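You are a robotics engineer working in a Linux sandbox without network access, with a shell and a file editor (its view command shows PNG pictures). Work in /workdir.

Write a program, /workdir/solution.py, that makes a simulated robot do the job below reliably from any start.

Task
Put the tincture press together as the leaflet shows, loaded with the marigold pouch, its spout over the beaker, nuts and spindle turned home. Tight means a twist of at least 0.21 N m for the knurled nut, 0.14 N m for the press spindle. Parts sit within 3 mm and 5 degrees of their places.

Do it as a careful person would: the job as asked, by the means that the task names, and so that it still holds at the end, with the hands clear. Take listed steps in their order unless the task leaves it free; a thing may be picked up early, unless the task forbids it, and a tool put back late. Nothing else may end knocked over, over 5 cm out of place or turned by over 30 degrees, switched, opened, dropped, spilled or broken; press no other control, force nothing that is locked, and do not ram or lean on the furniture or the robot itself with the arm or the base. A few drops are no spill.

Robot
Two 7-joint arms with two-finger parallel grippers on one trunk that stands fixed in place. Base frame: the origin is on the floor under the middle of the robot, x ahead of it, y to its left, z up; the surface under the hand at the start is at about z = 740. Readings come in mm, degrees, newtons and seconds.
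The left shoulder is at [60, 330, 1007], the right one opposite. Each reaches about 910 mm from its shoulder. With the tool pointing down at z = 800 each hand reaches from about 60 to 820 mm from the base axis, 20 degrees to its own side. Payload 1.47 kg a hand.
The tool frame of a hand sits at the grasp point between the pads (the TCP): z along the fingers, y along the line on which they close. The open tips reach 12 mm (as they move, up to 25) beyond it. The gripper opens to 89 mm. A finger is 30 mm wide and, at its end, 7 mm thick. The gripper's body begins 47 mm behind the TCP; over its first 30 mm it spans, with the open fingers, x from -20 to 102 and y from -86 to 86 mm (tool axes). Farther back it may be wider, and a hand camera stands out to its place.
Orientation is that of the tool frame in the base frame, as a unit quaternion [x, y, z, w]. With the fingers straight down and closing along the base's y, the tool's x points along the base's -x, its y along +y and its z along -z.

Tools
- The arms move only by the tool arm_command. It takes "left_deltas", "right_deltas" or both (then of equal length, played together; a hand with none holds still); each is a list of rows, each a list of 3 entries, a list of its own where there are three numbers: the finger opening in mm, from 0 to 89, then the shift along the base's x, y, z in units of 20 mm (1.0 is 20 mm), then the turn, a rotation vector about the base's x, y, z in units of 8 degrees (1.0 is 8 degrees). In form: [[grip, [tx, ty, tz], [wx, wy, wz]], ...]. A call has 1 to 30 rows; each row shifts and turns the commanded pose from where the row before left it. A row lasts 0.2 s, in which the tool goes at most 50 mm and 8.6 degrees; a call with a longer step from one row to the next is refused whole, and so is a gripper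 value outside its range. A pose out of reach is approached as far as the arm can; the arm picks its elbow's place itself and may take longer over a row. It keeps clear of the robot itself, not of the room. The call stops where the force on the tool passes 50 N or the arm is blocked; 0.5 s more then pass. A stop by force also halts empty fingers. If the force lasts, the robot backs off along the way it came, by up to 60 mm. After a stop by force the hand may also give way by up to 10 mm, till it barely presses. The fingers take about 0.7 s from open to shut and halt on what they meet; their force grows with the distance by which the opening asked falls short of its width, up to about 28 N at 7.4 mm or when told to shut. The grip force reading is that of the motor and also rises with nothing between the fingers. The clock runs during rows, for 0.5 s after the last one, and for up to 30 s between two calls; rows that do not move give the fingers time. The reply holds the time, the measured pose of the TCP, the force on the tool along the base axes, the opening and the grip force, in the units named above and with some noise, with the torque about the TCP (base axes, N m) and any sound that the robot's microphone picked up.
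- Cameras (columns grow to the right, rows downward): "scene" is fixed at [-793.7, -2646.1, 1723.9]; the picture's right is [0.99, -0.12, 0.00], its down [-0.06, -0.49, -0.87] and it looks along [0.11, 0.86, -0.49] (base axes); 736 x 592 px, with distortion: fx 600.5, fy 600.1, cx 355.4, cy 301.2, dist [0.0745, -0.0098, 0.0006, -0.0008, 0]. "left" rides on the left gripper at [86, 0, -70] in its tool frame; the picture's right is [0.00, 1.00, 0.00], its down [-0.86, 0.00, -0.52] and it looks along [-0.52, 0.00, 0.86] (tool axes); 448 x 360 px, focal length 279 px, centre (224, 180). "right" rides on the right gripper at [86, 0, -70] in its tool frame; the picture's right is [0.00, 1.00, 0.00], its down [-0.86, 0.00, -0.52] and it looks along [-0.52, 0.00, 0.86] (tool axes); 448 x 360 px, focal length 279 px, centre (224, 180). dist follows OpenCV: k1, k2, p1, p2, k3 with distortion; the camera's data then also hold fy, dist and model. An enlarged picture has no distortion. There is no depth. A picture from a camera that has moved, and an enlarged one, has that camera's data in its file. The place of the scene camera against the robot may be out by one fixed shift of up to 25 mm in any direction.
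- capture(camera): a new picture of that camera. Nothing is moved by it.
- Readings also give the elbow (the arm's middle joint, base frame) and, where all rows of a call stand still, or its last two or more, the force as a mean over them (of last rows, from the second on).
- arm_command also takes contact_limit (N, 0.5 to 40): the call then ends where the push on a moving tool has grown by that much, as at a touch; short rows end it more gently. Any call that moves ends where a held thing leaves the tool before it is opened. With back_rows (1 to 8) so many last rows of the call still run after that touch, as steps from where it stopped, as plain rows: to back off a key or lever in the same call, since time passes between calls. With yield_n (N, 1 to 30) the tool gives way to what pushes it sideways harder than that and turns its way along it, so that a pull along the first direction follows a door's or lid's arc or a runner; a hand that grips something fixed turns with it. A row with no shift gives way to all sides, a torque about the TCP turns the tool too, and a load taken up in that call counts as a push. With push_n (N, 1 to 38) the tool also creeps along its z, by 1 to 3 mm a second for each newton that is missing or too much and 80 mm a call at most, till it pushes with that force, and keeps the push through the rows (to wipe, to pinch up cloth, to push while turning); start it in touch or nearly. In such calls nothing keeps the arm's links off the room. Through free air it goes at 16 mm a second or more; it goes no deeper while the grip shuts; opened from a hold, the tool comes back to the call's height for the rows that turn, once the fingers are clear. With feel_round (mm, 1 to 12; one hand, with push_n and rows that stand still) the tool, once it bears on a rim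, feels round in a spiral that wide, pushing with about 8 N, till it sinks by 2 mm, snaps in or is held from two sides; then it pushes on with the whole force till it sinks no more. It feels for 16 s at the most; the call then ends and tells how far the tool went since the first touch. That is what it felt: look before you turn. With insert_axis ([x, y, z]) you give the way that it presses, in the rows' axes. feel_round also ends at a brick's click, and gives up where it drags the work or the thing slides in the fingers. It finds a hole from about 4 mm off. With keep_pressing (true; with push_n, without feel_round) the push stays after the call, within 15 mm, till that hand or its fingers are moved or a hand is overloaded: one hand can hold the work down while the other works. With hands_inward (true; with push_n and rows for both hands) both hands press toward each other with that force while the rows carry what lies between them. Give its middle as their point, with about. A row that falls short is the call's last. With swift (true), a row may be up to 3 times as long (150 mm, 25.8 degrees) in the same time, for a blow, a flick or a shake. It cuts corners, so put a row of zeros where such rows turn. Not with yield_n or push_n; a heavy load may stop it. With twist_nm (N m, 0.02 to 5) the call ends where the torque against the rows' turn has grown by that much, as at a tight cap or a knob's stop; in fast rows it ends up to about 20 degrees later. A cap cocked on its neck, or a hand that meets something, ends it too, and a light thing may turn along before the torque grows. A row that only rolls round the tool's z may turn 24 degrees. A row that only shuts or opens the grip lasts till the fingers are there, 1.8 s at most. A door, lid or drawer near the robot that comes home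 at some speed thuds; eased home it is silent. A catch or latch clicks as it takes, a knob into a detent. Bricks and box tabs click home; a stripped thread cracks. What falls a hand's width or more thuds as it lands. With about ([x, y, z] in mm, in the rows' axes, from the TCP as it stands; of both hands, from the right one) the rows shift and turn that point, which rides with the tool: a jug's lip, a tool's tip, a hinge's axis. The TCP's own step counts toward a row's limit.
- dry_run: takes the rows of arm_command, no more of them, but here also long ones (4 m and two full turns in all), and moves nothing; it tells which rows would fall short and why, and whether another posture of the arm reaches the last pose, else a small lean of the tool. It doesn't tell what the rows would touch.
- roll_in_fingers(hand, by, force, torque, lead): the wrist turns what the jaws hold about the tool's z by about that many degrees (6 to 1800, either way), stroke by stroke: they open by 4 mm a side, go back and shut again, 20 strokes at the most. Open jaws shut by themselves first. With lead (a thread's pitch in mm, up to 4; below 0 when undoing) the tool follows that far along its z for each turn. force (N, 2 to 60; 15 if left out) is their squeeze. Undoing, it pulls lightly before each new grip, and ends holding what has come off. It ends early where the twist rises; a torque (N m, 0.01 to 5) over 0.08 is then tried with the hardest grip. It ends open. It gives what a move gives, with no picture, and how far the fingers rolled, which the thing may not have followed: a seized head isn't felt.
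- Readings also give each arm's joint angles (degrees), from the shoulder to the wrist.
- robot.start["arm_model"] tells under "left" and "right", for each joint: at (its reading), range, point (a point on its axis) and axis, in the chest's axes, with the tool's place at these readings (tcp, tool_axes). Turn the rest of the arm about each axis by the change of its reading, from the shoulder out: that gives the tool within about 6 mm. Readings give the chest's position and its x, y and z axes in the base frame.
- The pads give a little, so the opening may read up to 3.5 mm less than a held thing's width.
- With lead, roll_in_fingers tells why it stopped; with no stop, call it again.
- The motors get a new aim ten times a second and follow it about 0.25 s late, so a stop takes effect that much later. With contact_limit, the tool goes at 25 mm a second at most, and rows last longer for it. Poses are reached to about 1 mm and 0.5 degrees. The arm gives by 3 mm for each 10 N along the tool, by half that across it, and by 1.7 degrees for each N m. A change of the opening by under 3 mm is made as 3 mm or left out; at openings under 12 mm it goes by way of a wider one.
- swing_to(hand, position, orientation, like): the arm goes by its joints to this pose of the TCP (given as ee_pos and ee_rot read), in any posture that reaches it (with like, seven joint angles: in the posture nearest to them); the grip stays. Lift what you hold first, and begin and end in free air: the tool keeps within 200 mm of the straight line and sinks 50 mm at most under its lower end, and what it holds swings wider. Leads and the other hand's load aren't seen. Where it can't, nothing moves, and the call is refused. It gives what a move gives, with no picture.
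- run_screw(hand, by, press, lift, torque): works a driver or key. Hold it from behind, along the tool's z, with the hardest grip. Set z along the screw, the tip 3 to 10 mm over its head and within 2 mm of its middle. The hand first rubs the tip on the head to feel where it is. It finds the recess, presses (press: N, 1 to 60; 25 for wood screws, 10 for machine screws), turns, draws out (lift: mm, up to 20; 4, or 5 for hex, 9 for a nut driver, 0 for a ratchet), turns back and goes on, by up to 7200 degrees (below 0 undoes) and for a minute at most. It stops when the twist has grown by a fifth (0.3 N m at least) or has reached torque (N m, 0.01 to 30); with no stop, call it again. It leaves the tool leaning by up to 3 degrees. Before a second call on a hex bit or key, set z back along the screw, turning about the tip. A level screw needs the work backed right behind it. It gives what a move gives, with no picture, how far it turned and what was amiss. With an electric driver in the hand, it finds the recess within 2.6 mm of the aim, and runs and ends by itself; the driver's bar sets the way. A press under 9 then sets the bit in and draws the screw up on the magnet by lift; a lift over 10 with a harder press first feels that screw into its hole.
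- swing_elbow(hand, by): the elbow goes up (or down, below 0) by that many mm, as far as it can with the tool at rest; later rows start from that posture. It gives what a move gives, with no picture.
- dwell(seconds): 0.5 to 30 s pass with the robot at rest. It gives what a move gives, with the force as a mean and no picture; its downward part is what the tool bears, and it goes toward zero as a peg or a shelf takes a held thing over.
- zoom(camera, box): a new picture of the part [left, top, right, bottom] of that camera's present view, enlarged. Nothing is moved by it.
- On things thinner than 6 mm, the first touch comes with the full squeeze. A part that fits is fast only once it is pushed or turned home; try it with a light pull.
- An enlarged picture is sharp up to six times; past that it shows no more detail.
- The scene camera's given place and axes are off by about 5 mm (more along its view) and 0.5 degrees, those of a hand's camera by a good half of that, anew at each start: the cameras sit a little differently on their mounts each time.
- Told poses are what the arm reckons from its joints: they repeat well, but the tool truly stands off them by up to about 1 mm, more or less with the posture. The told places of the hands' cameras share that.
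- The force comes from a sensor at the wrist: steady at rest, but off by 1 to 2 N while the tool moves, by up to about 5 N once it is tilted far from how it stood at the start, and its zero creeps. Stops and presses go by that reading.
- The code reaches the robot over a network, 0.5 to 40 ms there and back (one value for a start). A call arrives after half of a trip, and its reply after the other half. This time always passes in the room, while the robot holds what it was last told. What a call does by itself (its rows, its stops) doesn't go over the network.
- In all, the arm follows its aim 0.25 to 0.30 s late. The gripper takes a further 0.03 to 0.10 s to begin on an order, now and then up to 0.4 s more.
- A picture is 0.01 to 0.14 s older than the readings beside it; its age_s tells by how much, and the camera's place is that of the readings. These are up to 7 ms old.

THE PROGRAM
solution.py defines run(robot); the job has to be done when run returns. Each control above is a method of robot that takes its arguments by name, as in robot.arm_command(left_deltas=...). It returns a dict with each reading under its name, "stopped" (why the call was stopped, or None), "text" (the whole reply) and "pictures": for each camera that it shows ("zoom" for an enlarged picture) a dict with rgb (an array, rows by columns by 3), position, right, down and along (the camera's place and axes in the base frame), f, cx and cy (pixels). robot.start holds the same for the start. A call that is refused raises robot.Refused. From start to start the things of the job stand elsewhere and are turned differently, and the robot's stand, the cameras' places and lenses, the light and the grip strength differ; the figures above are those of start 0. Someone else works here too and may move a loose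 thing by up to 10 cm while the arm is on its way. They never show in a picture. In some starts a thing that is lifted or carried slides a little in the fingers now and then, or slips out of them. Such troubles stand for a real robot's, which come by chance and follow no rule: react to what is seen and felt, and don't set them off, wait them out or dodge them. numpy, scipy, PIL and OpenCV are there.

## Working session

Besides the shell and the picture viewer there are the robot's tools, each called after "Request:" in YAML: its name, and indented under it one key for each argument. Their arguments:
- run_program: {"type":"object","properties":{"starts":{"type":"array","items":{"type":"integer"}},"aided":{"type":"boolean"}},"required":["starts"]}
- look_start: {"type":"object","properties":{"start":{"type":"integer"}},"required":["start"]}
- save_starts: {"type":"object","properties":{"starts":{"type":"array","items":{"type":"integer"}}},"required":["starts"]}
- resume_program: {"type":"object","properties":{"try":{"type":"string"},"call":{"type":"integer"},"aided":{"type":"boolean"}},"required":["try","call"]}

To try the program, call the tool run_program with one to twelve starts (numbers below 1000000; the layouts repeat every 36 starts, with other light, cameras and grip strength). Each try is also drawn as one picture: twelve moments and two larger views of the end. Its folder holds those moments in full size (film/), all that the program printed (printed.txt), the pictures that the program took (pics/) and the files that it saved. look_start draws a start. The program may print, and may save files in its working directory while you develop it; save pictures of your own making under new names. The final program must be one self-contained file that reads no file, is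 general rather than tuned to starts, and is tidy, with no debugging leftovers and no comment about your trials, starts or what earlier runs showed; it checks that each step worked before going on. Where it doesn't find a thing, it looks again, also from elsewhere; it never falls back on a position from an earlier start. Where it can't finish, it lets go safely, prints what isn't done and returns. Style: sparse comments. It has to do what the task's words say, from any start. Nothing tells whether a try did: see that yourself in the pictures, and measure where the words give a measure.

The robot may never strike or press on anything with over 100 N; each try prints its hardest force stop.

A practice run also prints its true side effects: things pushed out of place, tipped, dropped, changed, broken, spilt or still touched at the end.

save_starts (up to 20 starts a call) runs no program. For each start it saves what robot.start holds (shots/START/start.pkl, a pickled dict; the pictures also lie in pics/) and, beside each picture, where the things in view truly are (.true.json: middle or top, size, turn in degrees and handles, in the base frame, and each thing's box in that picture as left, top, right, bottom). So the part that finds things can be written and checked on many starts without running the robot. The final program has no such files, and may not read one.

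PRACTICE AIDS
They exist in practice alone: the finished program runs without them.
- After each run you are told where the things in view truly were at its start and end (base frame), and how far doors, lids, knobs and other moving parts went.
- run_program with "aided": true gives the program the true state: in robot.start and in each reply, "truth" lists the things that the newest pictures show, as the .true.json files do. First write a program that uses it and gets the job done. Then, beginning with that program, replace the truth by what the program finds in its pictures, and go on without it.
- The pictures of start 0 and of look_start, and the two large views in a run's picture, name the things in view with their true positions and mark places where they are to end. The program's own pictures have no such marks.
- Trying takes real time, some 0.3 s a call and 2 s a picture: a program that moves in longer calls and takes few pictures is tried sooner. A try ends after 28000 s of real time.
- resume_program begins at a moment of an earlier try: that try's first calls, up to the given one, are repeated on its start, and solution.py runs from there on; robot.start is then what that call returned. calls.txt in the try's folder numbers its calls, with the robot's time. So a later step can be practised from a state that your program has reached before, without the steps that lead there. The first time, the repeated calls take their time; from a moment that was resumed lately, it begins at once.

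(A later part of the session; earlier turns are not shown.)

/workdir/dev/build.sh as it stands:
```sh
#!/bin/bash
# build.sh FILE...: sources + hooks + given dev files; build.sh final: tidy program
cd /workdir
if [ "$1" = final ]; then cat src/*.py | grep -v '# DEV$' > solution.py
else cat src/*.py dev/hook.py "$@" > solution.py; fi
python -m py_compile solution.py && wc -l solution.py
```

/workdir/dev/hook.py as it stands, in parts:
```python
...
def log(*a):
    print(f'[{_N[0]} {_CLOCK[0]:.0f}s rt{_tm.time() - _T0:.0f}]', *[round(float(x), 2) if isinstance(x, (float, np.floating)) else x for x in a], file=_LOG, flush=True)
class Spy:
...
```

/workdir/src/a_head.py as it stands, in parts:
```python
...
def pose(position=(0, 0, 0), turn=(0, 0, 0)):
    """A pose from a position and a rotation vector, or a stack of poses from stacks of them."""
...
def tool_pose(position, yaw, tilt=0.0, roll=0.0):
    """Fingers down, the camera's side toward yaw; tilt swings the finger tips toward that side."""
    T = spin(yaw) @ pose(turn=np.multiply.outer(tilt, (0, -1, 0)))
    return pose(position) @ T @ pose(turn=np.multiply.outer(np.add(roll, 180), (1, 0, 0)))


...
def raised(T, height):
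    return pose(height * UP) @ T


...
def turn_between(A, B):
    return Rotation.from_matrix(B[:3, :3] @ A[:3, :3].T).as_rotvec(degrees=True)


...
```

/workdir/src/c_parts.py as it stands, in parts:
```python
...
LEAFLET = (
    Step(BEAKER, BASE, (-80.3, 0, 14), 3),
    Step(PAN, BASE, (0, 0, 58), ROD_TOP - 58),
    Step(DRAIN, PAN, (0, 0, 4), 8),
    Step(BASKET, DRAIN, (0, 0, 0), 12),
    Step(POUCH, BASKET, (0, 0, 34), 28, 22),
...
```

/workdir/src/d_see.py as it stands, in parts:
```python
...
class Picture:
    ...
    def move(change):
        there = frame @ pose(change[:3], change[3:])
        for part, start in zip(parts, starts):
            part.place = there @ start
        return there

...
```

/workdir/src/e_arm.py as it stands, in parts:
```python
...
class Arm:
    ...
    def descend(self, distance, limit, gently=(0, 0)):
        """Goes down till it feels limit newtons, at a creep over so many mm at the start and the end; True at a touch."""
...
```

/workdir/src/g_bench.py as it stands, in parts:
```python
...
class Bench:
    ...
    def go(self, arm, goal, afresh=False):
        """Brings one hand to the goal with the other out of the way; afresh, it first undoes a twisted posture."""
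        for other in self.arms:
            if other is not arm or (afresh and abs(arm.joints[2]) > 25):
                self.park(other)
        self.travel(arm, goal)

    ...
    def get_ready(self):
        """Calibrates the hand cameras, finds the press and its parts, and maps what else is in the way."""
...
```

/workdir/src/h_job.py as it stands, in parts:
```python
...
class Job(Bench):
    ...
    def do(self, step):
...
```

Request:
run_program:
  starts: [4,0]
  aided: true

```text
start 4: the program ran to its end; ended at 703 s after 566 calls; force stops 0; side effects: none; picture: runs/026_start4/film.png
truly, at the start (base frame, mm): small beaker middle [607.0, 14.0, 759.0], turned 12.0 degrees; juice pan middle [372.0, 417.0, 750.0], turned -114.0 degrees; drain plate middle [649.0, 544.0, 746.0], turned -3.0 degrees; press basket middle [381.0, 225.0, 771.0], turned 169.0 degrees; marigold pouch middle [537.0, 264.0, 761.0], turned 75.0 degrees; pressing plate middle [326.0, -75.0, 752.0], turned -142.0 degrees; spacer tube middle [538.0, -105.0, 804.0], turned -90.0 degrees; spacer tube middle [538.0, -160.0, 804.0], turned -90.0 degrees; crossbar middle [374.0, -218.0, 752.0], turned 105.0 degrees; handwheel middle [640.0, -113.0, 750.0], turned 101.0 degrees; knurled nut middle [305.0, 92.0, 748.0], turned -68.0 degrees; knurled nut middle [558.0, -62.0, 748.0], turned -94.0 degrees; press spindle middle [538.0, -230.0, 802.0], turned -90.0 degrees; press base middle [476.0, 70.0, 846.0], turned -90.0 degrees
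truly, at the end (base frame, mm): small beaker middle [429.0, 71.0, 773.0], turned -144.0 degrees; juice pan middle [497.0, 70.0, 808.0], turned -90.0 degrees; press basket middle [508.0, 72.0, 833.0], turned 135.0 degrees; pressing plate middle [507.0, 73.0, 868.0], turned -118.0 degrees; spacer tube middle [509.0, -1.0, 859.0], turned -67.0 degrees; spacer tube middle [508.0, 143.0, 859.0], turned -102.0 degrees; crossbar middle [509.0, 71.0, 927.0], turned 90.0 degrees; handwheel middle [640.0, -113.0, 750.0], turned 101.0 degrees; knurled nut middle [508.0, 142.0, 942.0], turned -161.0 degrees; knurled nut middle [558.0, -62.0, 748.0], turned -94.0 degrees; press spindle middle [538.0, -230.0, 802.0], turned -90.0 degrees; press base middle [476.0, 70.0, 846.0], turned -90.0 degrees; leaflet middle [767.0, 169.0, 873.0], turned -96.0 degrees

start 0: the program ran to its end; ended at 136 s after 155 calls; force stops 0; side effects: press pan is still touched; picture: runs/026_start0/film.png
truly, at the start (base frame, mm): small beaker middle [364.0, -181.0, 759.0], turned 38.0 degrees; juice pan middle [467.0, 150.0, 750.0], turned 100.0 degrees; drain plate middle [678.0, -17.0, 746.0], turned -45.0 degrees; press basket middle [716.0, 262.0, 771.0], turned 30.0 degrees; marigold pouch middle [698.0, 383.0, 761.0], turned 99.0 degrees; pressing plate middle [621.0, 145.0, 752.0], turned -169.0 degrees; spacer tube middle [588.0, -255.0, 804.0], turned -90.0 degrees; spacer tube middle [588.0, -310.0, 804.0], turned -90.0 degrees; crossbar middle [448.0, -281.0, 752.0], turned -161.0 degrees; handwheel middle [456.0, -390.0, 750.0], turned 27.0 degrees; knurled nut middle [368.0, -119.0, 748.0], turned 78.0 degrees; knurled nut middle [713.0, -344.0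, 748.0], turned -61.0 degrees; press spindle middle [588.0, -380.0, 802.0], turned -90.0 degrees; press base middle [526.0, -80.0, 846.0], turned -90.0 degrees
truly, at the end (base frame, mm): small beaker middle [479.0, -80.0, 773.0], turned 129.0 degrees; juice pan middle [548.0, -79.0, 959.0], turned -90.0 degrees; drain plate middle [678.0, -17.0, 746.0], turned -45.0 degrees; press basket middle [716.0, 262.0, 771.0], turned 30.0 degrees; marigold pouch middle [698.0, 383.0, 761.0], turned 99.0 degrees; pressing plate middle [621.0, 145.0, 752.0], turned -169.0 degrees; spacer tube middle [588.0, -255.0, 804.0], turned -90.0 degrees; spacer tube middle [588.0, -310.0, 804.0], turned -90.0 degrees; crossbar middle [448.0, -281.0, 752.0], turned -161.0 degrees; handwheel middle [456.0, -390.0, 750.0], turned 27.0 degrees; knurled nut middle [368.0, -119.0, 748.0], turned 78.0 degrees; knurled nut middle [713.0, -344.0, 748.0], turned -61.0 degrees; press spindle middle [588.0, -380.0, 802.0], turned -90.0 degrees; press base middle [526.0, -80.0, 846.0], turned -90.0 degrees; leaflet middle [854.0, -126.0, 873.0], turned -90.0 degrees
```

```bash
cd /workdir && cut -c1-200 runs/026_start4/log.txt | grep -v spotted | head -175
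```

```text
[90 53s rt54] calibrated right 0.88 [ 0.34  0.05  4.93 -0.24 -0.06 -0.04] [507.93  69.85 739.1 ] 0.01
[103 71s rt66] calibrated left 0.88 [-0.35  0.21 -4.28 -0.17 -0.28  0.03] [508.82  70.42 740.24] 0.03
[103 71s rt77] PLAN beaker direct 18.56 right [160. -10.   0.] [  0.03 -10.     0.  ] [607.91  14.37 740.  ] [428.52  70.38 754.24]
[109 91s rt89] hover beaker 0.76 [-1.   -1.04 -0.  ] ERR [-0.1 -0.7 -0. ] yaw 12.0 tilt 0/0.0 true [607.  14. 740.]
[112 96s rt93] low 0.69 [-0.06 -0.25 -0.  ] ERR [-0.1 -0.9 -0. ] yaw 12.0 tilt 0/0.0 true [607.  14. 740.]
[113 97s rt93] grip 42.2 [-0.39  0.   -0.11] joint [ 0.05 -0.18 -0.06] grasp [-0.54  0.   -0.04] y -0.13
[118 104s rt103] look1 0.8 [ 1.42 -0.71  0.    0.    0.   -0.09]
[122 106s rt106] load 0.57 [-1.09 -0.44 -0.22  0.04  0.52 -0.  ] ERR [-1.  -0.5  0.3] yaw -144.0 tilt 1/0.7 true [431.  71. 781.]
[122 106s rt106] look2 0.21 [-0.01  0.24 -0.03  0.    0.   -0.06] [429.92  70.11 754.21]
[123 108s rt107]   stage 16 [-0.17  0.47  0.08 -0.06  0.03  0.24]
[124 108s rt109]   stage 9 [-0.47 -0.53 -0.22 -0.07  0.03  0.12]
[125 109s rt110]   stage 4 [ 0.73 -0.21  0.08 -0.11  0.03 -0.33]
[126 111s rt112]   down True 3.68 [-0.5  0.3  0.8] [-0.01 -0.03  0.  ] [1.03 0.09]
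[127 113s rt114]   stall 3.57 [-0.58 -0.09  2.41] [ 0.06 -0.06  0.  ]
[130 116s rt118]   down True 3.58 [-0.2  0.2  0.9] [0.01 0.02 0.  ] [1.43 0.09]
[131 117s rt119]   stall 3.57 [-0.93 -0.45  2.5 ] [ 0.02 -0.01  0.  ]
[133 120s rt122]   down True 3.58 [-0.5  0.2  0.6] [ 0.02 -0.05  0.  ] [1.53 0.09]
[134 121s rt124]   stall 3.57 [-0.87 -0.41  2.55] [0.01 0.   0.  ]
[137 125s rt128]   down True 3.58 [-0.3  0.   0.8] [0.04 0.   0.  ] [1.23 1.69]
[138 126s rt130]   stall 3.37 [-0.26  0.78  2.43] [0.06 0.01 0.  ]
[141 130s rt134]   down True 2.48 [-0.8  0.1  0.4] [-0.01 -0.02  0.  ] [-0.77  0.99]
[142 131s rt135]   stall 2.48 [-2.05 -0.24  2.55] [ 0.    0.01 -0.01]
[144 133s rt139]   down True 1.98 [-0.8  0.2  0.8] [-0.02 -0.05 -0.01] [-1.17  0.79]
[145 134s rt140]   stall 2.1 [-2.55 -0.32  2.97] [0.   0.06 0.  ]
[147 137s rt144]   down True -0.42 [-1.  -0.4  0.9] [0.04 0.05 0.  ] [-2.07  0.49]
[150 139s rt146] LEFT beaker 0.8 [-0.31  0.42  0.24  0.    0.    0.  ] ERR [ 0.6 -0.5  0.5] yaw -144.0 tilt 0/0.0 true [429.  71. 754.]
[150 139s rt146] PLAN juice pan direct 13.75 left [66.09 -0.    0.  ] [89.88 -0.    0.  ] [383.62 412.74 740.  ] [510.22  69.95 798.21]
[156 147s rt151] hover juice pan 0.87 [-0.69 -0.36  0.  ] ERR [ 1.5 -0.4  0. ] yaw 0.0 tilt 0/0.0 true [381.4 412.8 740. ]
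[159 152s rt154] low 0.79 [-0.37 -0.07  0.  ] ERR [ 1.2 -0.5  0. ] yaw -0.1 tilt 0/0.0 true [381.4 412.8 740. ]
[160 153s rt155] grip 4.9 [-0.28 -0.25  0.41] joint [-0.28 -0.12 -0.33] grasp [-0.74  0.   -0.23] y -0.23
[166 158s rt163] look1 0.66 [-1.03  0.96  0.    0.    0.    0.01]
[171 160s rt166] load 0.71 [-0.27 -0.19 -0.37 -0.06  0.84 -0.61] ERR [-0.7 -0.1  0. ] yaw -0.5 tilt 0/1.1 true [510.3  70.  976. ]
[171 160s rt167] look2 0.64 [-0.1   0.19 -0.2   0.    0.    0.07] [509.1   71.1  798.01]
[172 161s rt168]   stage 16 [-0.14 -0.46  0.5   0.06  0.03  0.08]
[173 162s rt169]   stage 9 [-0.04  0.64 -0.2   0.06  0.03  0.08]
[174 163s rt170]   stage 4 [-0.18 -0.4  -0.13 -0.03  0.11  0.08]
[175 165s rt173]   down True 152.45 [ 0.4 -0.2  1.1] [-0.07 -0.08  0.02] [ 0.07 -0.49]
[176 166s rt175]   stall 152.45 [0.07 0.21 1.88] [-0.1  -0.05  0.01]
[179 170s rt180]   down True 152.48 [ 0.2 -0.2  0.4] [ 0.01 -0.1  -0.01] [ 0.81 -0.35]
[180 171s rt182]   stall 152.38 [0.24 0.07 1.32] [-0.07 -0.06  0.02]
[183 175s rt186]   down True 152.58 [0.3 0.  0.1] [-0.02 -0.08 -0.02] [0.81 0.55]
[184 176s rt188]   stall 152.48 [0.26 0.16 1.06] [-0.09 -0.06  0.02]
[186 178s rt192]   down True 152.38 [0.1 0.1 0.5] [ 0.01 -0.04 -0.01] [0.71 0.65]
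[187 180s rt194]   stall 152.48 [0.59 0.05 1.31] [ 0.04  0.   -0.01]
[189 182s rt197]   down True 152.08 [0.3 0.3 1.2] [ 0.02  0.04 -0.03] [0.91 0.71]
[190 183s rt199]   stall 152.39 [0.7  0.26 3.43] [ 0.03  0.14 -0.04]
[193 187s rt203]   down True 152.32 [0.  0.  0.6] [ 0.04 -0.06 -0.02] [-0.48  0.84]
[194 188s rt206]   stall 152.49 [ 0.32 -0.05  1.44] [ 0.03 -0.02 -0.02]
[197 193s rt213]   down True 126.29 [-2.2 -0.9 -0.3] [ 0.02 -0.05  0.02] [-2.42 -0.9 ]
[198 194s rt214]   stall 125.97 [-3.29 -0.99  0.96] [-0.01  0.05  0.03]
[201 204s rt231]   down True -0.62 [-0.5  0.   2. ] [ 0.03 -0.09 -0.01] [-2.49 -0.56]
[204 206s rt234] LEFT juice pan 0.85 [-0.23 -0.27 -0.08  0.    0.    0.58] ERR [ 1.6 -0.2 -0.1] yaw 0.1 tilt 0/0.0 true [507.3  71.  798. ]
[204 206s rt234] PLAN drain plate direct 26.89 left [50. -0.  0.] [-49.87  -0.     0.  ] [649.36 545.89 740.  ] [508.86  70.83 801.93]
[210 215s rt240] hover drain plate 0.93 [-1.35 -0.88  0.  ] ERR [-1.  1.  0.] yaw -3.0 tilt 0/0.0 true [649. 544. 740.]
[213 219s rt243] low 0.93 [0.01 0.01 0.  ] ERR [-1.  1.  0.] yaw -3.0 tilt 0/0.0 true [649. 544. 740.]
[214 221s rt245] grip 51.7 [-0.23 -0.09  0.06] joint [-0.02 -0.02 -0.05] grasp [-0.06  0.   -0.22] y -0.23
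[219 227s rt253] look1 0.61 [0.55 0.41 0.   0.   0.   0.13]
[223 229s rt256] load 0.85 [-0.23  0.42 -0.01  0.21  0.05  0.  ] ERR [0.3 1.1 0.2] yaw -100.0 tilt 1/0.6 true [507.  70. 835.]
[223 229s rt257] look2 0.6 [-0.08  0.13 -0.25  0.    0.   -0.05] [509.34  71.37 801.68]
[224 230s rt258]   stage 16 [-0.06  0.36  0.25 -0.04  0.05  0.1 ]
[225 231s rt259]   stage 9 [ 0.03  0.26 -0.74  0.01  0.21  0.09]
[226 232s rt260]   stage 4 [0.59 0.3  0.36 0.01 0.21 0.09]
[227 235s rt263]   down True 5.95 [ 0.6 -0.1  0.3] [ 0.03  0.   -0.02] [ 0.56 -0.29]
[228 236s rt264]   stall 6.15 [ 0.54 -0.1   0.24] [ 0.04 -0.01 -0.02]
[230 239s rt271]   down True 0.05 [ 0.4 -0.1  0.8] [ 0.02 -0.02 -0.02] [ 0.36 -0.79]
[233 241s rt273] LEFT drain plate 0.89 [ 0.31 -0.27 -0.06  0.    0.   -0.  ] ERR [ 0.3  1.  -0.4] yaw -98.0 tilt 0/0.0 true [509.  70. 802.]
[233 241s rt273] PLAN press basket direct 7.76 right [80.  5.  0.] [50.1  5.   0. ] [381.31 225.55 740.  ] [509.33  70.96 801.62]
[239 251s rt279] hover press basket 0.83 [-0.74 -0.98  0.  ] ERR [-0.4 -0.4  0. ] yaw 169.0 tilt 0/0.0 true [381. 225. 740.]
[242 255s rt282] low 0.81 [-0.01  0.08  0.  ] ERR [-0.4 -0.4  0. ] yaw 169.0 tilt 0/0.0 true [381. 225. 740.]
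[243 256s rt283] grip 58.5 [ 0.02 -0.42 -0.05] joint [0.01 0.07 0.03] grasp [-0.11  0.    0.35] y -0.49
[248 260s rt288] look1 0.75 [-0.14 -1.06  0.    0.    0.   -0.4 ]
[252 262s rt291] load 0.77 [-0.13 -0.1   0.01  0.12 -0.14  0.  ] ERR [-0.2 -0.7  0.8] yaw 139.0 tilt 1/0.4 true [510.  71. 837.]
[252 262s rt291] look2 0.66 [-0.   -0.    0.01  0.    0.    0.04] [509.18  69.91 801.63]
[253 263s rt293]   stage 16 [ 0.13  0.29  1.01  0.06 -0.17  0.11]
[254 264s rt294]   stage 9 [-0.41 -0.28 -0.6  -0.26  0.23  0.09]
[255 265s rt295]   stage 4 [ 0.3  -0.22  0.01  0.06 -0.17  0.11]
[256 269s rt301]   down True 0.31 [0.5 0.7 1. ] [-0.04 -0.09  0.  ] [0.51 0.07]
[259 271s rt304] LEFT press basket 0.77 [ 0.17  0.06 -0.02  0.    0.    0.  ] ERR [-0.8 -0.9 -0.4] yaw 139.0 tilt 0/0.0 true [510.  71. 802.]
[259 271s rt304] PLAN marigold pouch direct 16.84 left [50.  5.  0.] [-50.16   5.     0.  ] [537.46 264.74 740.  ] [509.25  70.07 835.61]
[265 279s rt309] hover marigold pouch 0.67 [-1.44 -0.65  0.  ] ERR [-1.   0.1  0. ] yaw 75.0 tilt 0/0.0 true [537. 264. 740.]
[268 283s rt312] low 0.64 [0.64 0.27 0.  ] ERR [-0.3  0.4  0. ] yaw 75.0 tilt 0/0.0 true [537. 264. 740.]
[269 285s rt313] grip 46.4 [-0.22 -0.4   0.58] joint [-0.14 -0.1  -0.15] grasp [0.48 0.   1.09] y -0.27
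[274 291s rt321] look1 0.62 [ 0.64  0.97 -0.    0.    0.    0.34]
[278 293s rt323] load 0.62 [-0.02  0.02 -0.24  0.05 -0.63  0.  ] ERR [-0.3  1.4 -1. ] yaw -25.0 tilt 0/0.4 true [508.  69. 888.]
[278 293s rt324] look2 0.6 [ 0.01 -0.02  0.17  0.    0.    0.02] [509.9   71.02 835.78]
[279 294s rt325]   stage 16 [ 0.94  0.24  0.35 -0.34 -0.24 -0.17]
[280 295s rt326]   stage 9 [-0.6  -0.44  0.13  0.01  0.06  0.31]
[281 296s rt327]   stage 4 [ 0.5   0.39  0.83  0.13  0.11 -0.15]
[282 301s rt333]   down True -0.77 [0.3 0.  1.1] [ 0.02 -0.01 -0.02] [0.67 0.17]
[285 303s rt337] LEFT marigold pouch 0.5 [-0.08 -0.16 -0.01  0.    0.    0.  ] ERR [-2.3 -2.  -0.2] yaw -29.0 tilt 0/0.0 true [512.  73. 814.]
[285 303s rt337] PLAN pressing plate direct 15.99 left [-70.  -0.   0.] [-49.79  -0.     0.  ] [326.84 -74.68 740.  ] [509.9   71.02 855.78]
[291 312s rt342] hover pressing plate 0.77 [-0.37  0.93  0.  ] ERR [0.5 1.3 0. ] yaw -142.0 tilt 0/0.0 true [326. -75. 740.]
[294 316s rt345] low 0.81 [ 0.02 -0.39  0.  ] ERR [0.5 0.9 0. ] yaw -142.0 tilt 0/0.0 true [326. -75. 740.]
[295 318s rt347] grip 22.8 [-0.54 -0.26  2.1 ] joint [-0.06 -0.06 -0.34] grasp [-1.38  0.    1.44] y 0.27
[300 321s rt354] look1 0.67 [-0.53 -0.09  0.    0.    0.   -0.01]
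[304 323s rt357] load 0.75 [ 0.55  0.02 -0.27  0.04 -0.03 -0.  ] ERR [-0.1  1.3 -0.1] yaw -121.0 tilt 0/0.4 true [508.  68. 888.]
[304 323s rt357] look2 0.68 [ 0.08  0.12 -0.48  0.    0.    0.03] [509.44  71.04 855.3 ]
[305 325s rt360]   stage 16 [-0.35 -0.63 -0.7  -0.31  0.19 -0.03]
[306 326s rt361]   stage 9 [ 0.58  0.89  0.9  -0.12 -0.23 -0.03]
[307 327s rt362]   stage 4 [-0.07 -0.4  -0.2   0.35  0.12 -0.03]
[308 330s rt368]   down True 2.8 [0.1 0.  1.3] [ 0.1  -0.04 -0.03] [-0.15 -0.01]
[309 331s rt371]   stall 2.7 [-0.19  0.2   2.77] [ 0.07 -0.03 -0.03]
[311 333s rt378]   down True 2.8 [0.2 0.  1.2] [ 0.09 -0.03 -0.02] [-0.05 -0.11]
[312 335s rt381]   stall 2.7 [-0.33  0.3   3.02] [ 0.03 -0.05 -0.03]
[314 337s rt388]   down True 2.8 [0.1 0.1 1.3] [ 0.11 -0.05 -0.03] [ 0.05 -0.41]
[315 338s rt391]   stall 2.7 [-0.33  0.39  2.95] [ 0.05 -0.05 -0.04]
[317 340s rt399]   down True 2.8 [0.1 0.  1.4] [ 0.09 -0.04 -0.02] [-0.45 -0.21]
[318 342s rt402]   stall 2.7 [-0.21  0.16  2.95] [ 0.05 -0.03 -0.03]
[320 344s rt410]   down True 2.7 [0.  0.  1.2] [ 0.1  -0.06 -0.02] [-0.25 -0.51]
[321 345s rt413]   stall 2.6 [-0.2   0.21  2.8 ] [ 0.04 -0.04 -0.02]
[323 348s rt421]   down True 2.8 [ 0.  -0.1  1.2] [ 0.12 -0.07 -0.02] [-0.65  0.39]
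[324 349s rt424]   stall 2.8 [-0.35  0.06  2.75] [ 0.06 -0.05 -0.02]
[326 352s rt431]   down True 2.7 [0.1 0.1 1.2] [ 0.09 -0.06 -0.01] [-0.35 -0.11]
[327 353s rt434]   stall 2.7 [-0.44  0.25  2.82] [ 0.08 -0.03 -0.02]
[329 356s rt441]   down True 2.8 [-0.1  0.2  1.2] [ 0.08 -0.08 -0.02] [-0.65 -0.11]
[330 357s rt444]   stall 2.8 [-0.42  0.3   2.82] [ 0.05 -0.05 -0.02]
[332 360s rt452]   down True 2.8 [-0.2  0.1  1.2] [ 0.08 -0.08 -0.02] [-0.45  0.19]
[333 361s rt455]   stall 2.8 [ 0.59 -0.11  2.39] [ 0.02 -0.1  -0.01]
[335 363s rt462]   down True 2.8 [-0.1  0.1  1.2] [ 0.07 -0.07 -0.02] [-0.62 -0.1 ]
[336 364s rt465]   stall 2.8 [-0.47  0.27  2.73] [ 0.03 -0.09 -0.02]
[338 367s rt473]   down True 2.7 [-0.3  0.5  0.9] [ 0.01 -0.12 -0.02] [-1.15  0.69]
[339 368s rt475]   stall 2.7 [-0.65  0.56  2.58] [ 0.01 -0.09 -0.02]
[341 371s rt482]   down True 2.7 [-0.1  0.3  1. ] [ 0.05 -0.07 -0.02] [-0.95  0.49]
[342 372s rt485]   stall 2.7 [-0.56  0.5   2.6 ] [ 0.03 -0.07 -0.03]
[344 375s rt494]   down True 2.7 [-0.3  0.4  1.1] [ 0.02 -0.08 -0.02] [-1.45  0.39]
[345 376s rt496]   stall 2.7 [-0.58  0.55  2.69] [ 0.   -0.04 -0.03]
[347 378s rt505]   down True 2.7 [-0.3  0.5  1.1] [ 0.01 -0.08 -0.02] [-1.25  0.69]
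[348 380s rt508]   stall 2.7 [-0.61  0.82  2.76] [ 0.01 -0.03 -0.03]
[350 382s rt516]   down True 2.7 [0.2 0.7 1.2] [-0.02 -0.04 -0.02] [-1.75  0.69]
[351 383s rt519]   stall 2.7 [-0.47  1.04  2.81] [-0.03 -0.01 -0.02]
[353 386s rt527]   down True 2.7 [-0.2  0.7  1.1] [-0.03 -0.05 -0.02] [-1.38  1.13]
[354 387s rt530]   stall 2.7 [-0.52  0.96  2.71] [-0.06 -0.03 -0.03]
[356 390s rt538]   down True 2.7 [0.  0.9 1.2] [-0.06 -0.07 -0.02] [-1.95  1.19]
[357 391s rt541]   stall 2.7 [-0.46  1.18  2.78] [-0.07 -0.02 -0.02]
[359 394s rt550]   down True 2.7 [-0.3  0.6  1.3] [-0.04 -0.06 -0.04] [-1.48  1.63]
[360 395s rt553]   stall 2.7 [1.06 0.19 2.24] [-0.03 -0.12 -0.02]
[362 397s rt561]   down True 2.7 [0.  0.5 1.2] [ 0.   -0.06 -0.03] [-1.82  1.5 ]
[363 398s rt564]   stall 2.7 [-0.56  0.89  2.93] [ 0.01 -0.03 -0.03]
[365 401s rt572]   down True 2.8 [-0.1  0.5  1.3] [-0.01 -0.05 -0.03] [-1.58  1.63]
[366 402s rt575]   stall 2.7 [-0.48  0.84  2.96] [-0.01  0.   -0.03]
[368 405s rt584]   down True 2.7 [0.2 0.3 1.5] [-0.01  0.   -0.03] [-2.02  1.9 ]
[369 406s rt587]   stall 2.6 [-0.32  0.76  3.01] [-0.02  0.03 -0.03]
[371 409s rt595]   down True 2.8 [-0.1  0.4  1.2] [ 0.   -0.02 -0.04] [-1.78  2.43]
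[372 410s rt598]   stall 2.7 [-0.54  0.75  2.8 ] [ 0.01 -0.01 -0.03]
[374 413s rt606]   down True 2.8 [0.  0.5 1.1] [ 0.01 -0.06 -0.03] [-1.62  2.2 ]
[375 414s rt610]   stall 2.7 [1.21 0.05 2.31] [-0.04 -0.11 -0.01]
[377 416s rt618]   down True 2.8 [-0.1  0.4  1.1] [ 0.   -0.03 -0.03] [-1.99  2.26]
[378 418s rt622]   stall 2.7 [-0.65 -0.66  2.52] [-0.07 -0.05 -0.05]
[380 420s rt630]   down True 2.8 [-0.3  0.5  1. ] [-0.01 -0.06 -0.03] [-1.62  2.5 ]
[381 421s rt633]   stall 2.7 [-0.53  0.73  2.6 ] [-0.01 -0.05 -0.03]
[383 424s rt642]   down True 2.8 [0.  0.4 1.1] [ 0.01 -0.06 -0.02] [-2.12  2.5 ]
[384 425s rt645]   stall 2.7 [-0.52  0.8   2.69] [-0.01 -0.05 -0.02]
[386 428s rt652]   down True 2.8 [-0.2  0.6  1.1] [-0.01 -0.06 -0.02] [-1.92  2.3 ]
[387 429s rt655]   stall 2.7 [-0.52  0.72  2.81] [-0.01 -0.06 -0.02]
[389 431s rt663]   down True 2.4 [0.2 0.2 1.1] [-0.01 -0.03 -0.03] [-2.22  2.8 ]
[392 434s rt666] LEFT pressing plate 0.51 [-0.19 -0.04  0.08  0.    0.    0.  ] ERR [ 2.3 -1.8 -0.6] yaw -118.0 tilt 0/0.0 true [507.  73. 856.]
[392 434s rt667] PLAN spacer tube direct 14.61 left [-70.  15.   0.] [-79.93  15.     0.  ] [ 538.69 -159.58  748.  ] [509.53 143.55 802.46]
[398 442s rt672] hover spacer tube 0.65 [0.12 0.08 0.  ] ERR [0.8 0.5 0. ] yaw -90.0 tilt 0/0.0 true [ 538. -160.  748.]
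[401 447s rt675] low 0.59 [-0.32  0.06  0.  ] ERR [0.5 0.6 0. ] yaw -90.0 tilt 0/0.0 true [ 538. -160.  748.]
[402 448s rt677] grip 16.7 [-0.47 -0.33  0.18] joint [-0.09 -0.09  0.23] grasp [ 0.4   0.   -0.55] y -0.23
[407 453s rt684] look1 0.7 [-0.9  -0.86  0.    0.    0.   -0.13]
[411 455s rt687] load 0.75 [-0.54  0.14  0.16  0.29 -0.38  0.  ] ERR [1.  0.2 0.9] yaw -102.0 tilt 1/0.7 true [507. 142. 975.]
[411 455s rt687] look2 0.54 [-0.1   0.01 -0.08  0.    0.   -0.08] [508.8  142.69 802.38]
[412 456s rt689]   stage 16 [-0.19  0.42 -0.18 -0.07 -0.26 -0.25]
[413 457s rt690]   stage 9 [ 1.1  -0.31  0.42 -0.07 -0.26 -0.25]
[414 458s rt691]   stage 4 [-0.83  0.1  -0.25 -0.25  0.39  0.3 ]
[416 467s rt705]   down True 14.15 [-0.2  0.2  0. ] [ 0.   -0.05 -0.01] [-1.05  1.13]
[417 468s rt707]   stall 13.75 [-0.24  0.08 -0.09] [ 0.02 -0.04 -0.02]
[419 471s rt713]   down True 1.35 [-0.5  0.2  1.4] [ 0.   -0.04 -0.01] [-0.45  0.73]
[422 474s rt717] LEFT spacer tube 0.64 [-0.27 -0.39  0.08  0.    0.    0.  ] ERR [ 0.4 -0.1 -0.5] yaw -102.0 tilt 0/0.0 true [508. 143. 803.]
[422 474s rt718] PLAN spacer tube direct 14.35 right [80. 15.  0.] [89.86 15.    0.  ] [ 538.63 -104.49  748.  ] [508.44  -1.31 802.38]
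[429 486s rt725] hover spacer tube 0.71 [-0.74 -1.14  0.  ] ERR [-0.1 -0.6  0. ] yaw -90.0 tilt 0/0.0 true [ 538. -105.  748.]
[432 491s rt728] low 0.72 [-0.24 -0.37  0.  ] ERR [-0.4 -1.   0. ] yaw -90.0 tilt 0/0.0 true [ 538. -105.  748.]
[433 492s rt729] grip 17.5 [ 0.03 -0.05  0.09] joint [-0.05  0.11  0.6 ] grasp [1.18 0.   0.42] y -0.29
[438 495s rt733] look1 0.75 [-0.31  0.61  0.    0.    0.   -0.02]
```

```bash
cd /workdir && cut -c1-200 runs/026_start0/log.txt | grep -v spotted | head -70; cat runs/026_start4/printed.txt | head
```

```text
[90 52s rt53] calibrated right 0.9 [-0.53 -0.1  -1.89  0.05 -0.09 -0.07] [557.43 -79.81 739.97] -0.13
[102 64s rt62] calibrated left 0.82 [-0.9   0.13  1.65  0.08  0.03 -0.04] [557.67 -80.41 741.25] -0.08
[102 64s rt73] PLAN beaker direct 6.55 left [-90.  -0.  -0.] [-0.08 -0.    0.  ] [ 362.74 -181.53  740.  ] [477.37 -80.3  755.25]
[108 84s rt85] hover beaker 0.65 [0.59 0.77 0.  ] ERR [-0.7  0.2  0. ] yaw 38.0 tilt 0/0.0 true [ 364. -181.  740.]
[111 88s rt88] low 0.63 [ 0.12 -0.16  0.  ] ERR [-0.5  0.1  0. ] yaw 38.0 tilt 0/0.0 true [ 364. -181.  740.]
[112 90s rt90] grip 41.5 [-0.2   0.02  0.35] joint [ 0.07  0.1  -0.24] grasp [-0.21  0.   -0.  ] y -0.08
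[117 94s rt96] look1 0.64 [-0.06  0.12  0.    0.    0.    0.08]
[121 97s rt99] load 0.65 [-0.16  0.3   0.71 -0.27  0.    0.  ] ERR [-1.2  0.1  0.5] yaw 128.0 tilt 1/0.5 true [478. -80. 782.]
[121 97s rt99] look2 0.38 [ 0.04  0.14 -0.2   0.    0.    0.  ] [477.35 -80.15 755.06]
[122 98s rt100]   stage 16 [-0.5  -0.08  0.82 -0.39  0.23  0.35]
[123 99s rt101]   stage 9 [ 0.44  0.18 -0.48  0.07 -0.34 -0.23]
[124 100s rt102]   stage 4 [ 0.18 -0.03  0.42  0.07  0.11  0.35]
[125 102s rt106]   down True -0.78 [ 0.1 -0.4  0.8] [0.02 0.   0.01] [ 0.48 -0.13]
[128 104s rt108] LEFT beaker 0.82 [ 0.65 -0.12 -0.44  0.    0.   -0.  ] ERR [ 0.  -0.3  0.6] yaw 129.0 tilt 0/0.0 true [478. -80. 754.]
[128 104s rt108] PLAN juice pan direct 10.56 right [99.42 -0.    0.  ] [-90.  -0.   0.] [454.76 147.41 740.  ] [557.65 -80.16 799.06]
[134 114s rt114] hover juice pan 0.83 [0.14 0.58 0.  ] ERR [-2.  -0.2  0. ] yaw -0.6 tilt 0/0.0 true [456.9 148.2 740. ]
[137 118s rt117] low 0.77 [ 0.01 -0.04  0.  ] ERR [-1.9 -0.3  0. ] yaw -0.8 tilt 0/0.0 true [456.9 148.2 740. ]
[138 119s rt119] grip 4.3 [-0.29 -0.43 -0.18] joint [-0.13  0.21  0.39] grasp [ 0.89  0.   -0.14] y -0.59
[145 128s rt131] look1 0.75 [-0.2   0.49  0.    0.    0.   -0.04]
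[150 130s rt134] load 0.35 [-0.29  0.03 -0.1   0.01  0.17  0.  ] ERR [-1.  -1.2  0.9] yaw 0.2 tilt 0/0.2 true [555.3 -79.  977. ]
[150 130s rt134] look2 0.75 [-0.05  0.03 -0.    0.    0.    0.02] [557.41 -79.64 799.06]
[151 131s rt135]   stage 16 [ 0.11  0.03 -0.25  0.17 -0.18 -0.37]
[152 132s rt136]   stage 9 [-0.39 -0.06  0.06 -0.32 -0.18  0.11]
[153 133s rt137]   stage 4 [ 0.38 -0.19 -0.13 -0.24  0.07  0.19]
[154 135s rt141]   down True 151.06 [-1.  -0.4 -0.5] [-0.01 -0.13  0.08] [-0.29 -0.54]
[155 136s rt143] FAIL Traceback (most recent call last):
  File "solution.py", line 1497, in run
    job.do(step); break
    ~~~~~~^^^^^^
  File "solution.py", line 1430, in do
    self.mount(carry.arm, step, yaw_of(carry.target) - yaw_of(self.seat(step)))
    ~~~~~~~~~~^^^^^^^^^^^^^^^^^^^^^^^^^^^^^^^^^^^^^^^^^^^^^^^^^^^^^^^^^^^^^^^^^
  File "solution.py", line 1311, in mount
    self.insert(arm, step)
    ~~~~~~~~~~~^^^^^^^^^^^
  File "solution.py", line 1325, in insert
    arm.move([raised(arm.aim, -0.8), raised(arm.aim, -0.8)])
    ~~~~~~~~^^^^^^^^^^^^^^^^^^^^^^^^^^^^^^^^^^^^^^^^^^^^^^^^
  File "solution.py", line 818, in move
    raise Trouble(f"the {self.hand} arm was stopped on its way")
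<run_path>.Trouble: the right arm was stopped on its way

[155 136s rt143] done
```

```bash
cd /workdir && cut -c1-180 runs/026_start4/log.txt | grep -v spotted | sed -n '176,260p'; wc -l src/*.py; ls runs/026_start0/k*
```

```text
[442 497s rt736] load 0.67 [-0.04  0.59 -0.2  -0.04  0.   -0.  ] ERR [ 0.4 -1.   0.5] yaw -79.0 tilt 0/0.3 true [507.   2. 975.]
[442 497s rt736] look2 0.66 [-0.11 -0.25  0.2   0.    0.   -0.1 ] [507.86  -0.95 802.58]
[443 498s rt737]   stage 16 [-0.34  0.05 -0.57 -0.32  0.05 -0.1 ]
[444 499s rt738]   stage 9 [ 0.53  0.04  0.54  0.25 -0.03 -0.02]
[445 500s rt739]   stage 4 [-0.63 -0.04 -0.47  0.17  0.05 -0.03]
[447 510s rt760]   down True 1.31 [ 0.4 -0.1  1.5] [0.   0.05 0.02] [ 0.78 -0.3 ]
[450 512s rt763] LEFT spacer tube 0.67 [-0.26 -0.54  0.05  0.    0.    0.  ] ERR [-0.6 -0.2 -0.4] yaw -67.0 tilt 0/0.0 true [509.  -1. 803.]
[450 512s rt763] PLAN crossbar direct 4.74 left [-74.93  -0.     0.  ] [-90.27  -0.     0.  ] [ 374.56 -217.58  740.  ] [508.19  71.05 914.58]
[456 522s rt769] hover crossbar 0.85 [-0.4   0.62  0.  ] ERR [0.2 1.  0. ] yaw 0.1 tilt 0/0.0 true [ 374. -218.  740.]
[459 526s rt771] low 0.8 [ 0.09 -0.16  0.  ] ERR [0.2 0.9 0. ] yaw 0.0 tilt 0/0.0 true [ 374. -218.  740.]
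[460 528s rt773] grip 28.1 [-0.62 -0.01  0.32] joint [ 0.03 -0.04 -0.06] grasp [0.21 0.   0.63] y 0.05
[466 532s rt781] look1 0.61 [1.61 0.61 0.   0.   0.   0.23]
[471 534s rt784] load 0.81 [ 0.22 -0.14  0.01  0.02  0.01  0.11] ERR [-0.3  0.3 -0.4] yaw -0.1 tilt 0/0.3 true [511.  71. 975.]
[471 534s rt784] look2 0.77 [ 0.13  0.2  -0.62  0.    0.    0.08] [509.93  71.85 913.96]
[472 536s rt785]   stage 16 [ 0.09 -0.47  0.49 -0.09 -0.22 -0.02]
[473 537s rt787]   stage 9 [-0.07 -0.49  0.49  0.07  0.1  -0.1 ]
[474 538s rt788]   stage 4 [ 0.09  0.77 -0.21 -0.01  0.18 -0.1 ]
[475 539s rt791]   down True 37.29 [ 0.1  0.1 -0.1] [-0.03 -0.05 -0.02] [ 0.13 -0.17]
[476 540s rt794]   stall 37.29 [0.   0.   1.63] [-0.18 -0.05 -0.04]
[479 544s rt800]   down True 37.39 [-0.1 -0.1  0. ] [ 0.   -0.09 -0.02] [ 0.93 -0.67]
[480 545s rt803]   stall 37.29 [ 0.27 -0.43  1.4 ] [-0.02 -0.1  -0.02]
[482 548s rt810]   down True 37.29 [ 0.  -0.1 -0.2] [ 0.01 -0.07 -0.02] [ 0.83 -0.57]
[483 549s rt813]   stall 37.29 [ 0.06 -0.18  1.55] [ 0.13 -0.02  0.02]
[486 552s rt820]   down True 37.29 [ 0.  -0.1  0. ] [-0.01 -0.09 -0.02] [0.57 0.79]
[487 554s rt823]   stall 37.29 [ 0.06 -0.28  1.59] [-0.03 -0.06 -0.05]
[490 558s rt831]   down True 36.39 [-0.4 -0.6 -0.3] [-0.04 -0.08  0.  ] [-1.03 -0.01]
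[491 559s rt834]   stall 36.79 [-0.48 -1.87  1.89] [ 0.   -0.07  0.1 ]
[493 564s rt852]   down True 1.19 [-0.5 -0.8 -0.3] [-0.02 -0.08 -0.01] [-1.21 -0.13]
[496 566s rt854] LEFT crossbar 0.74 [ 0.69 -0.2   0.13  0.    0.    0.05] ERR [ 0.2  1.  -0.9] yaw 0.3 tilt 0/0.0 true [509.  71. 915.]
[496 566s rt855] PLAN knurled nut direct 9.85 left [-60. -10.   0.] [ 20.04 -10.     0.  ] [306.31  91.98 740.  ] [509.88 143.85 937.46]
[502 574s rt859] hover knurled nut 0.7 [-1.26  0.49  0.  ] ERR [0.1 0.5 0. ] yaw -68.0 tilt 0/0.0 true [305.  92. 740.]
[505 578s rt862] low 0.72 [ 0.24 -0.4   0.  ] ERR [0.3 0.1 0. ] yaw -68.0 tilt 0/0.0 true [305.  92. 740.]
[506 580s rt864] grip 27.7 [-0.42  0.03  0.32] joint [-0.15  0.25 -0.48] grasp [-0.43  0.    0.78] y -0.42
[511 584s rt869] look1 0.62 [-0.82 -1.12 -0.    0.    0.   -0.14]
[515 586s rt872] load 0.84 [ 0.54  0.21  0.17  0.08  0.25 -0.  ] ERR [-1.1  0.6 -0.4] yaw 12.0 tilt 1/0.6 true [513. 143. 976.]
[515 586s rt872] look2 0.44 [-0.06  0.02 -0.03  0.    0.   -0.03] [509.22 142.75 937.43]
[516 587s rt873]   stage 16 [-0.46  0.44 -0.14  0.25 -0.11  0.01]
[517 588s rt874]   stage 9 [ 0.46 -0.48  0.17 -0.19  0.09 -0.07]
[518 589s rt875]   stage 4 [-0.5   0.28 -0.92 -0.16  0.2   0.04]
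[519 591s rt879]   down True 12.38 [-0.2 -0.2 -0.1] [ 0.02 -0.05 -0.02] [-0.36 -0.11]
[520 592s rt883]   stall 12.48 [-0.11 -0.07 -0.09] [ 0.01 -0.06 -0.02]
[522 596s rt897]   down True 1.47 [0.1 0.  0.7] [ 0.02 -0.05 -0.03] [-0.41  0.26]
[525 598s rt900] LEFT knurled nut 0.55 [-0.33 -0.08  0.2   0.    0.   -0.  ] ERR [ 0.9  0.6 -0.4] yaw 6.0 tilt 0/0.0 true [508. 142. 938.]
[525 598s rt900] SCREW left [90. -0.  0.] 210 [508.94 142.56 937.63]
[531 608s rt912]   turn 2160.0 0.0 -0.16 [-7.6   0.29  2.02] -0.02 [508.94 142.56 937.63] 965.3 False
[532 610s rt923]   turn 2088.0 72.0 71.94 [-3.6  0.2  1.6] 0.02 [508.33 142.56 937.63] 964.9 False
[533 613s rt934]   turn 2016.0 144.0 144.26 [-4.  -2.1 -0.1] 0.02 [508.3  142.66 937.63] 964.6 False
[534 615s rt943]   turn 1952.0 208.0 -151.75 [-7.3 -0.7  0.3] 0.02 [508.01 142.45 937.63] 964.1 False
[537 623s rt954]   turn 1952.0 0.0 -0.0 [-2.49  0.29  0.68] -0.03 [507.58 142.68 937.63] 964.9 False
[538 626s rt968]   turn 1880.0 72.0 71.94 [-3.8  0.5  0.5] 0.03 [507.38 142.68 937.63] 964.9 False
[539 629s rt980]   turn 1808.0 144.0 144.16 [-0.7 -2.7 -0.1] 0.03 [507.34 142.81 937.63] 964.5 False
[540 631s rt992]   turn 1744.0 208.0 -151.75 [-3.6 -2.4  0. ] 0.04 [507.2  142.71 937.63] 964.2 False
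[543 639s rt1003]   turn 1744.0 0.0 -0.0 [-1.59  0.28  0.46] -0.02 [507.06 142.78 937.63] 965.6 False
[544 642s rt1016]   turn 1672.0 72.0 72.05 [ 0.3 -0.2  0.3] 0.03 [506.93 142.78 937.63] 965.3 False
[545 644s rt1026]   turn 1600.0 144.0 144.0 [0.5 0.  0.1] 0.0 [506.93 142.76 937.63] 964.8 False
[546 646s rt1037]   turn 1536.0 208.0 -151.85 [-2.8 -1.5  0.1] 0.03 [506.96 142.78 937.63] 964.5 False
[549 655s rt1048]   turn 1536.0 0.0 0.0 [-0.98  0.13  0.18] 0.01 [506.84 142.85 937.63] 964.8 False
[550 658s rt1062]   turn 1464.0 72.0 72.17 [ 0.4  0.  -0.1] -0.03 [506.76 142.85 937.63] 964.6 False
[551 662s rt1076]   turn 1392.0 144.0 143.9 [-0.4 -2.5 -3.4] 0.01 [506.76 142.84 937.63] 964.3 False
[552 664s rt1085]   turn 1328.0 208.0 -151.85 [ 0.4 -0.9 -3.5] 0.01 [506.64 142.75 937.63] 964.2 False
[555 673s rt1094]   turn 1328.0 0.0 0.08 [-0.59 -0.01  0.23] 0.01 [506.7  142.72 937.63] 965.0 False
[556 675s rt1105]   turn 1256.0 72.0 72.05 [ 0.6 -0.9  0.1] 0.01 [506.65 142.72 937.63] 964.7 False
[557 678s rt1115]   turn 1184.0 144.0 144.1 [-0.3 -2.7 -0.2] 0.01 [506.68 142.65 937.63] 964.4 False
[558 680s rt1125]   turn 1120.0 208.0 -151.85 [-0.6 -3.1  0.2] 0.03 [506.56 142.56 937.63] 964.0 False
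[561 688s rt1133]   turn 1120.0 0.0 -0.0 [-1.38 -0.07  0.33] -0.0 [506.63 142.52 937.63] 964.9 False
[562 690s rt1142]   turn 1048.0 72.0 72.05 [ 0.3 -0.1  0. ] 0.03 [506.51 142.52 937.63] 964.6 False
[563 692s rt1152]   turn 976.0 144.0 144.0 [ 0.  -0.1  0.1] -0.0 [506.52 142.51 937.63] 964.4 False
[564 695s rt1165]   turn 912.0 208.0 -151.85 [-2.7  0.6 -1.2] -0.01 [506.52 142.51 937.63] 964.3 False
[566 703s rt1171] FAIL Traceback (most recent call last):
  File "solution.py", line 1497, in run
    job.do(step); break
    ~~~~~~^^^^^^
  File "solution.py", line 1433, in do
    self.screw(part, step)
    ~~~~~~~~~~^^^^^^^^^^^^
  File "solution.py", line 1399, in screw
    arm.move([pose((*pivot[:2], z), -a * UP) @ hold for a in np.linspace(angle, 0, 2 + int(angle / 8.3))[1:]])
    ~~~~~~~~^^^^^^^^^^^^^^^^^^^^^^^^^^^^^^^^^^^^^^^^^^^^^^^^^^^^^^^^^^^^^^^^^^^^^^^^^^^^^^^^^^^^^^^^^^^^^^^^^^
  File "solution.py", line 818, in move
    raise Trouble(f"the {self.hand} arm was stopped on its way")
<run_path>.Trouble: the left arm was stopped on its way

[566 703s rt1171] done
  106 src/a_head.py
  131 src/b_shape.py
  150 src/c_parts.py
  370 src/d_see.py
  152 src/e_arm.py
  132 src/f_plan.py
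  133 src/g_bench.py
  263 src/h_job.py
 1437 total
runs/026_start0/k001_108_hover.pkl
runs/026_start0/k002_111_low.pkl
runs/026_start0/k003_117_look1.pkl
runs/026_start0/k004_117_look1.pkl
runs/026_start0/k005_121_load.pkl
runs/026_start0/k006_121_look2.pkl
runs/026_start0/k007_128_left.pkl
runs/026_start0/k008_134_hover.pkl
runs/026_start0/k009_137_low.pkl
runs/026_start0/k010_145_look1.pkl
runs/026_start0/k011_145_look1.pkl
runs/026_start0/k012_145_look1.pkl
runs/026_start0/k013_150_load.pkl
runs/026_start0/k014_150_look2.pkl
runs/026_start0/k015_150_look2.pkl
```

```bash
cd /workdir && cat > dev/e1.py <<'EOF'
_play = Arm.play
def play(s, poses, **o):
    a = s.aim; r = _play(s, poses, **o)
    log('    play', s.hand, len(poses), list(o), 'moved', (s.aim - a)[:3, 3].round(1), 'tool-aim', (s.tool - s.aim)[:3, 3], turn_between(s.aim, s.tool), r)
    return r
Arm.play = play
def run(robot):
    job = Job(Spy(robot))
    job.get_ready()
    job.do(LEAFLET[0])
    arm = job.arms[1]
    job.go(arm, tool_pose((500, -250, 1000), 40, 10))
    log('steps down')
    for k in range(12): arm.move([raised(arm.aim, -3)])
    log('still')
    for k in range(3): arm.move([arm.aim])
    log('guarded')
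    for k in range(8): arm.descend(3, 3, (3, 3))
    for d in ((.5, 0, 0), (-.5, 0, 0), (0, .5, 0), (0, -.5, 0)):
        log('lateral', d)
        for k in range(6): arm.move([pose(d) @ arm.aim])
    log('done')
EOF
dev/build.sh dev/e1.py
```

```text
1509 solution.py
```

Request:
run_program:
  starts: [0]
  aided: true

```text
start 0: the program ran to its end; ended at 156 s after 179 calls; force stops 0; side effects: none; picture: runs/027_start0/film.png
truly, at the start (base frame, mm): small beaker middle [364.0, -181.0, 759.0], turned 38.0 degrees; juice pan middle [467.0, 150.0, 750.0], turned 100.0 degrees; drain plate middle [678.0, -17.0, 746.0], turned -45.0 degrees; press basket middle [716.0, 262.0, 771.0], turned 30.0 degrees; marigold pouch middle [698.0, 383.0, 761.0], turned 99.0 degrees; pressing plate middle [621.0, 145.0, 752.0], turned -169.0 degrees; spacer tube middle [588.0, -255.0, 804.0], turned -90.0 degrees; spacer tube middle [588.0, -310.0, 804.0], turned -90.0 degrees; crossbar middle [448.0, -281.0, 752.0], turned -161.0 degrees; handwheel middle [456.0, -390.0, 750.0], turned 27.0 degrees; knurled nut middle [368.0, -119.0, 748.0], turned 78.0 degrees; knurled nut middle [713.0, -344.0, 748.0], turned -61.0 degrees; press spindle middle [588.0, -380.0, 802.0], turned -90.0 degrees; press base middle [526.0, -80.0, 846.0], turned -90.0 degrees
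truly, at the end (base frame, mm): small beaker middle [478.0, -81.0, 773.0], turned 129.0 degrees; juice pan middle [467.0, 150.0, 750.0], turned 100.0 degrees; drain plate middle [678.0, -17.0, 746.0], turned -45.0 degrees; press basket middle [716.0, 262.0, 771.0], turned 30.0 degrees; marigold pouch middle [698.0, 383.0, 761.0], turned 99.0 degrees; pressing plate middle [621.0, 145.0, 752.0], turned -169.0 degrees; spacer tube middle [588.0, -255.0, 804.0], turned -90.0 degrees; spacer tube middle [588.0, -310.0, 804.0], turned -90.0 degrees; crossbar middle [448.0, -281.0, 752.0], turned -161.0 degrees; handwheel middle [456.0, -390.0, 750.0], turned 27.0 degrees; knurled nut middle [368.0, -119.0, 748.0], turned 78.0 degrees; knurled nut middle [713.0, -344.0, 748.0], turned -61.0 degrees; press spindle middle [588.0, -380.0, 802.0], turned -90.0 degrees; press base middle [526.0, -80.0, 846.0], turned -90.0 degrees; leaflet middle [854.0, -126.0, 873.0], turned -90.0 degrees
```

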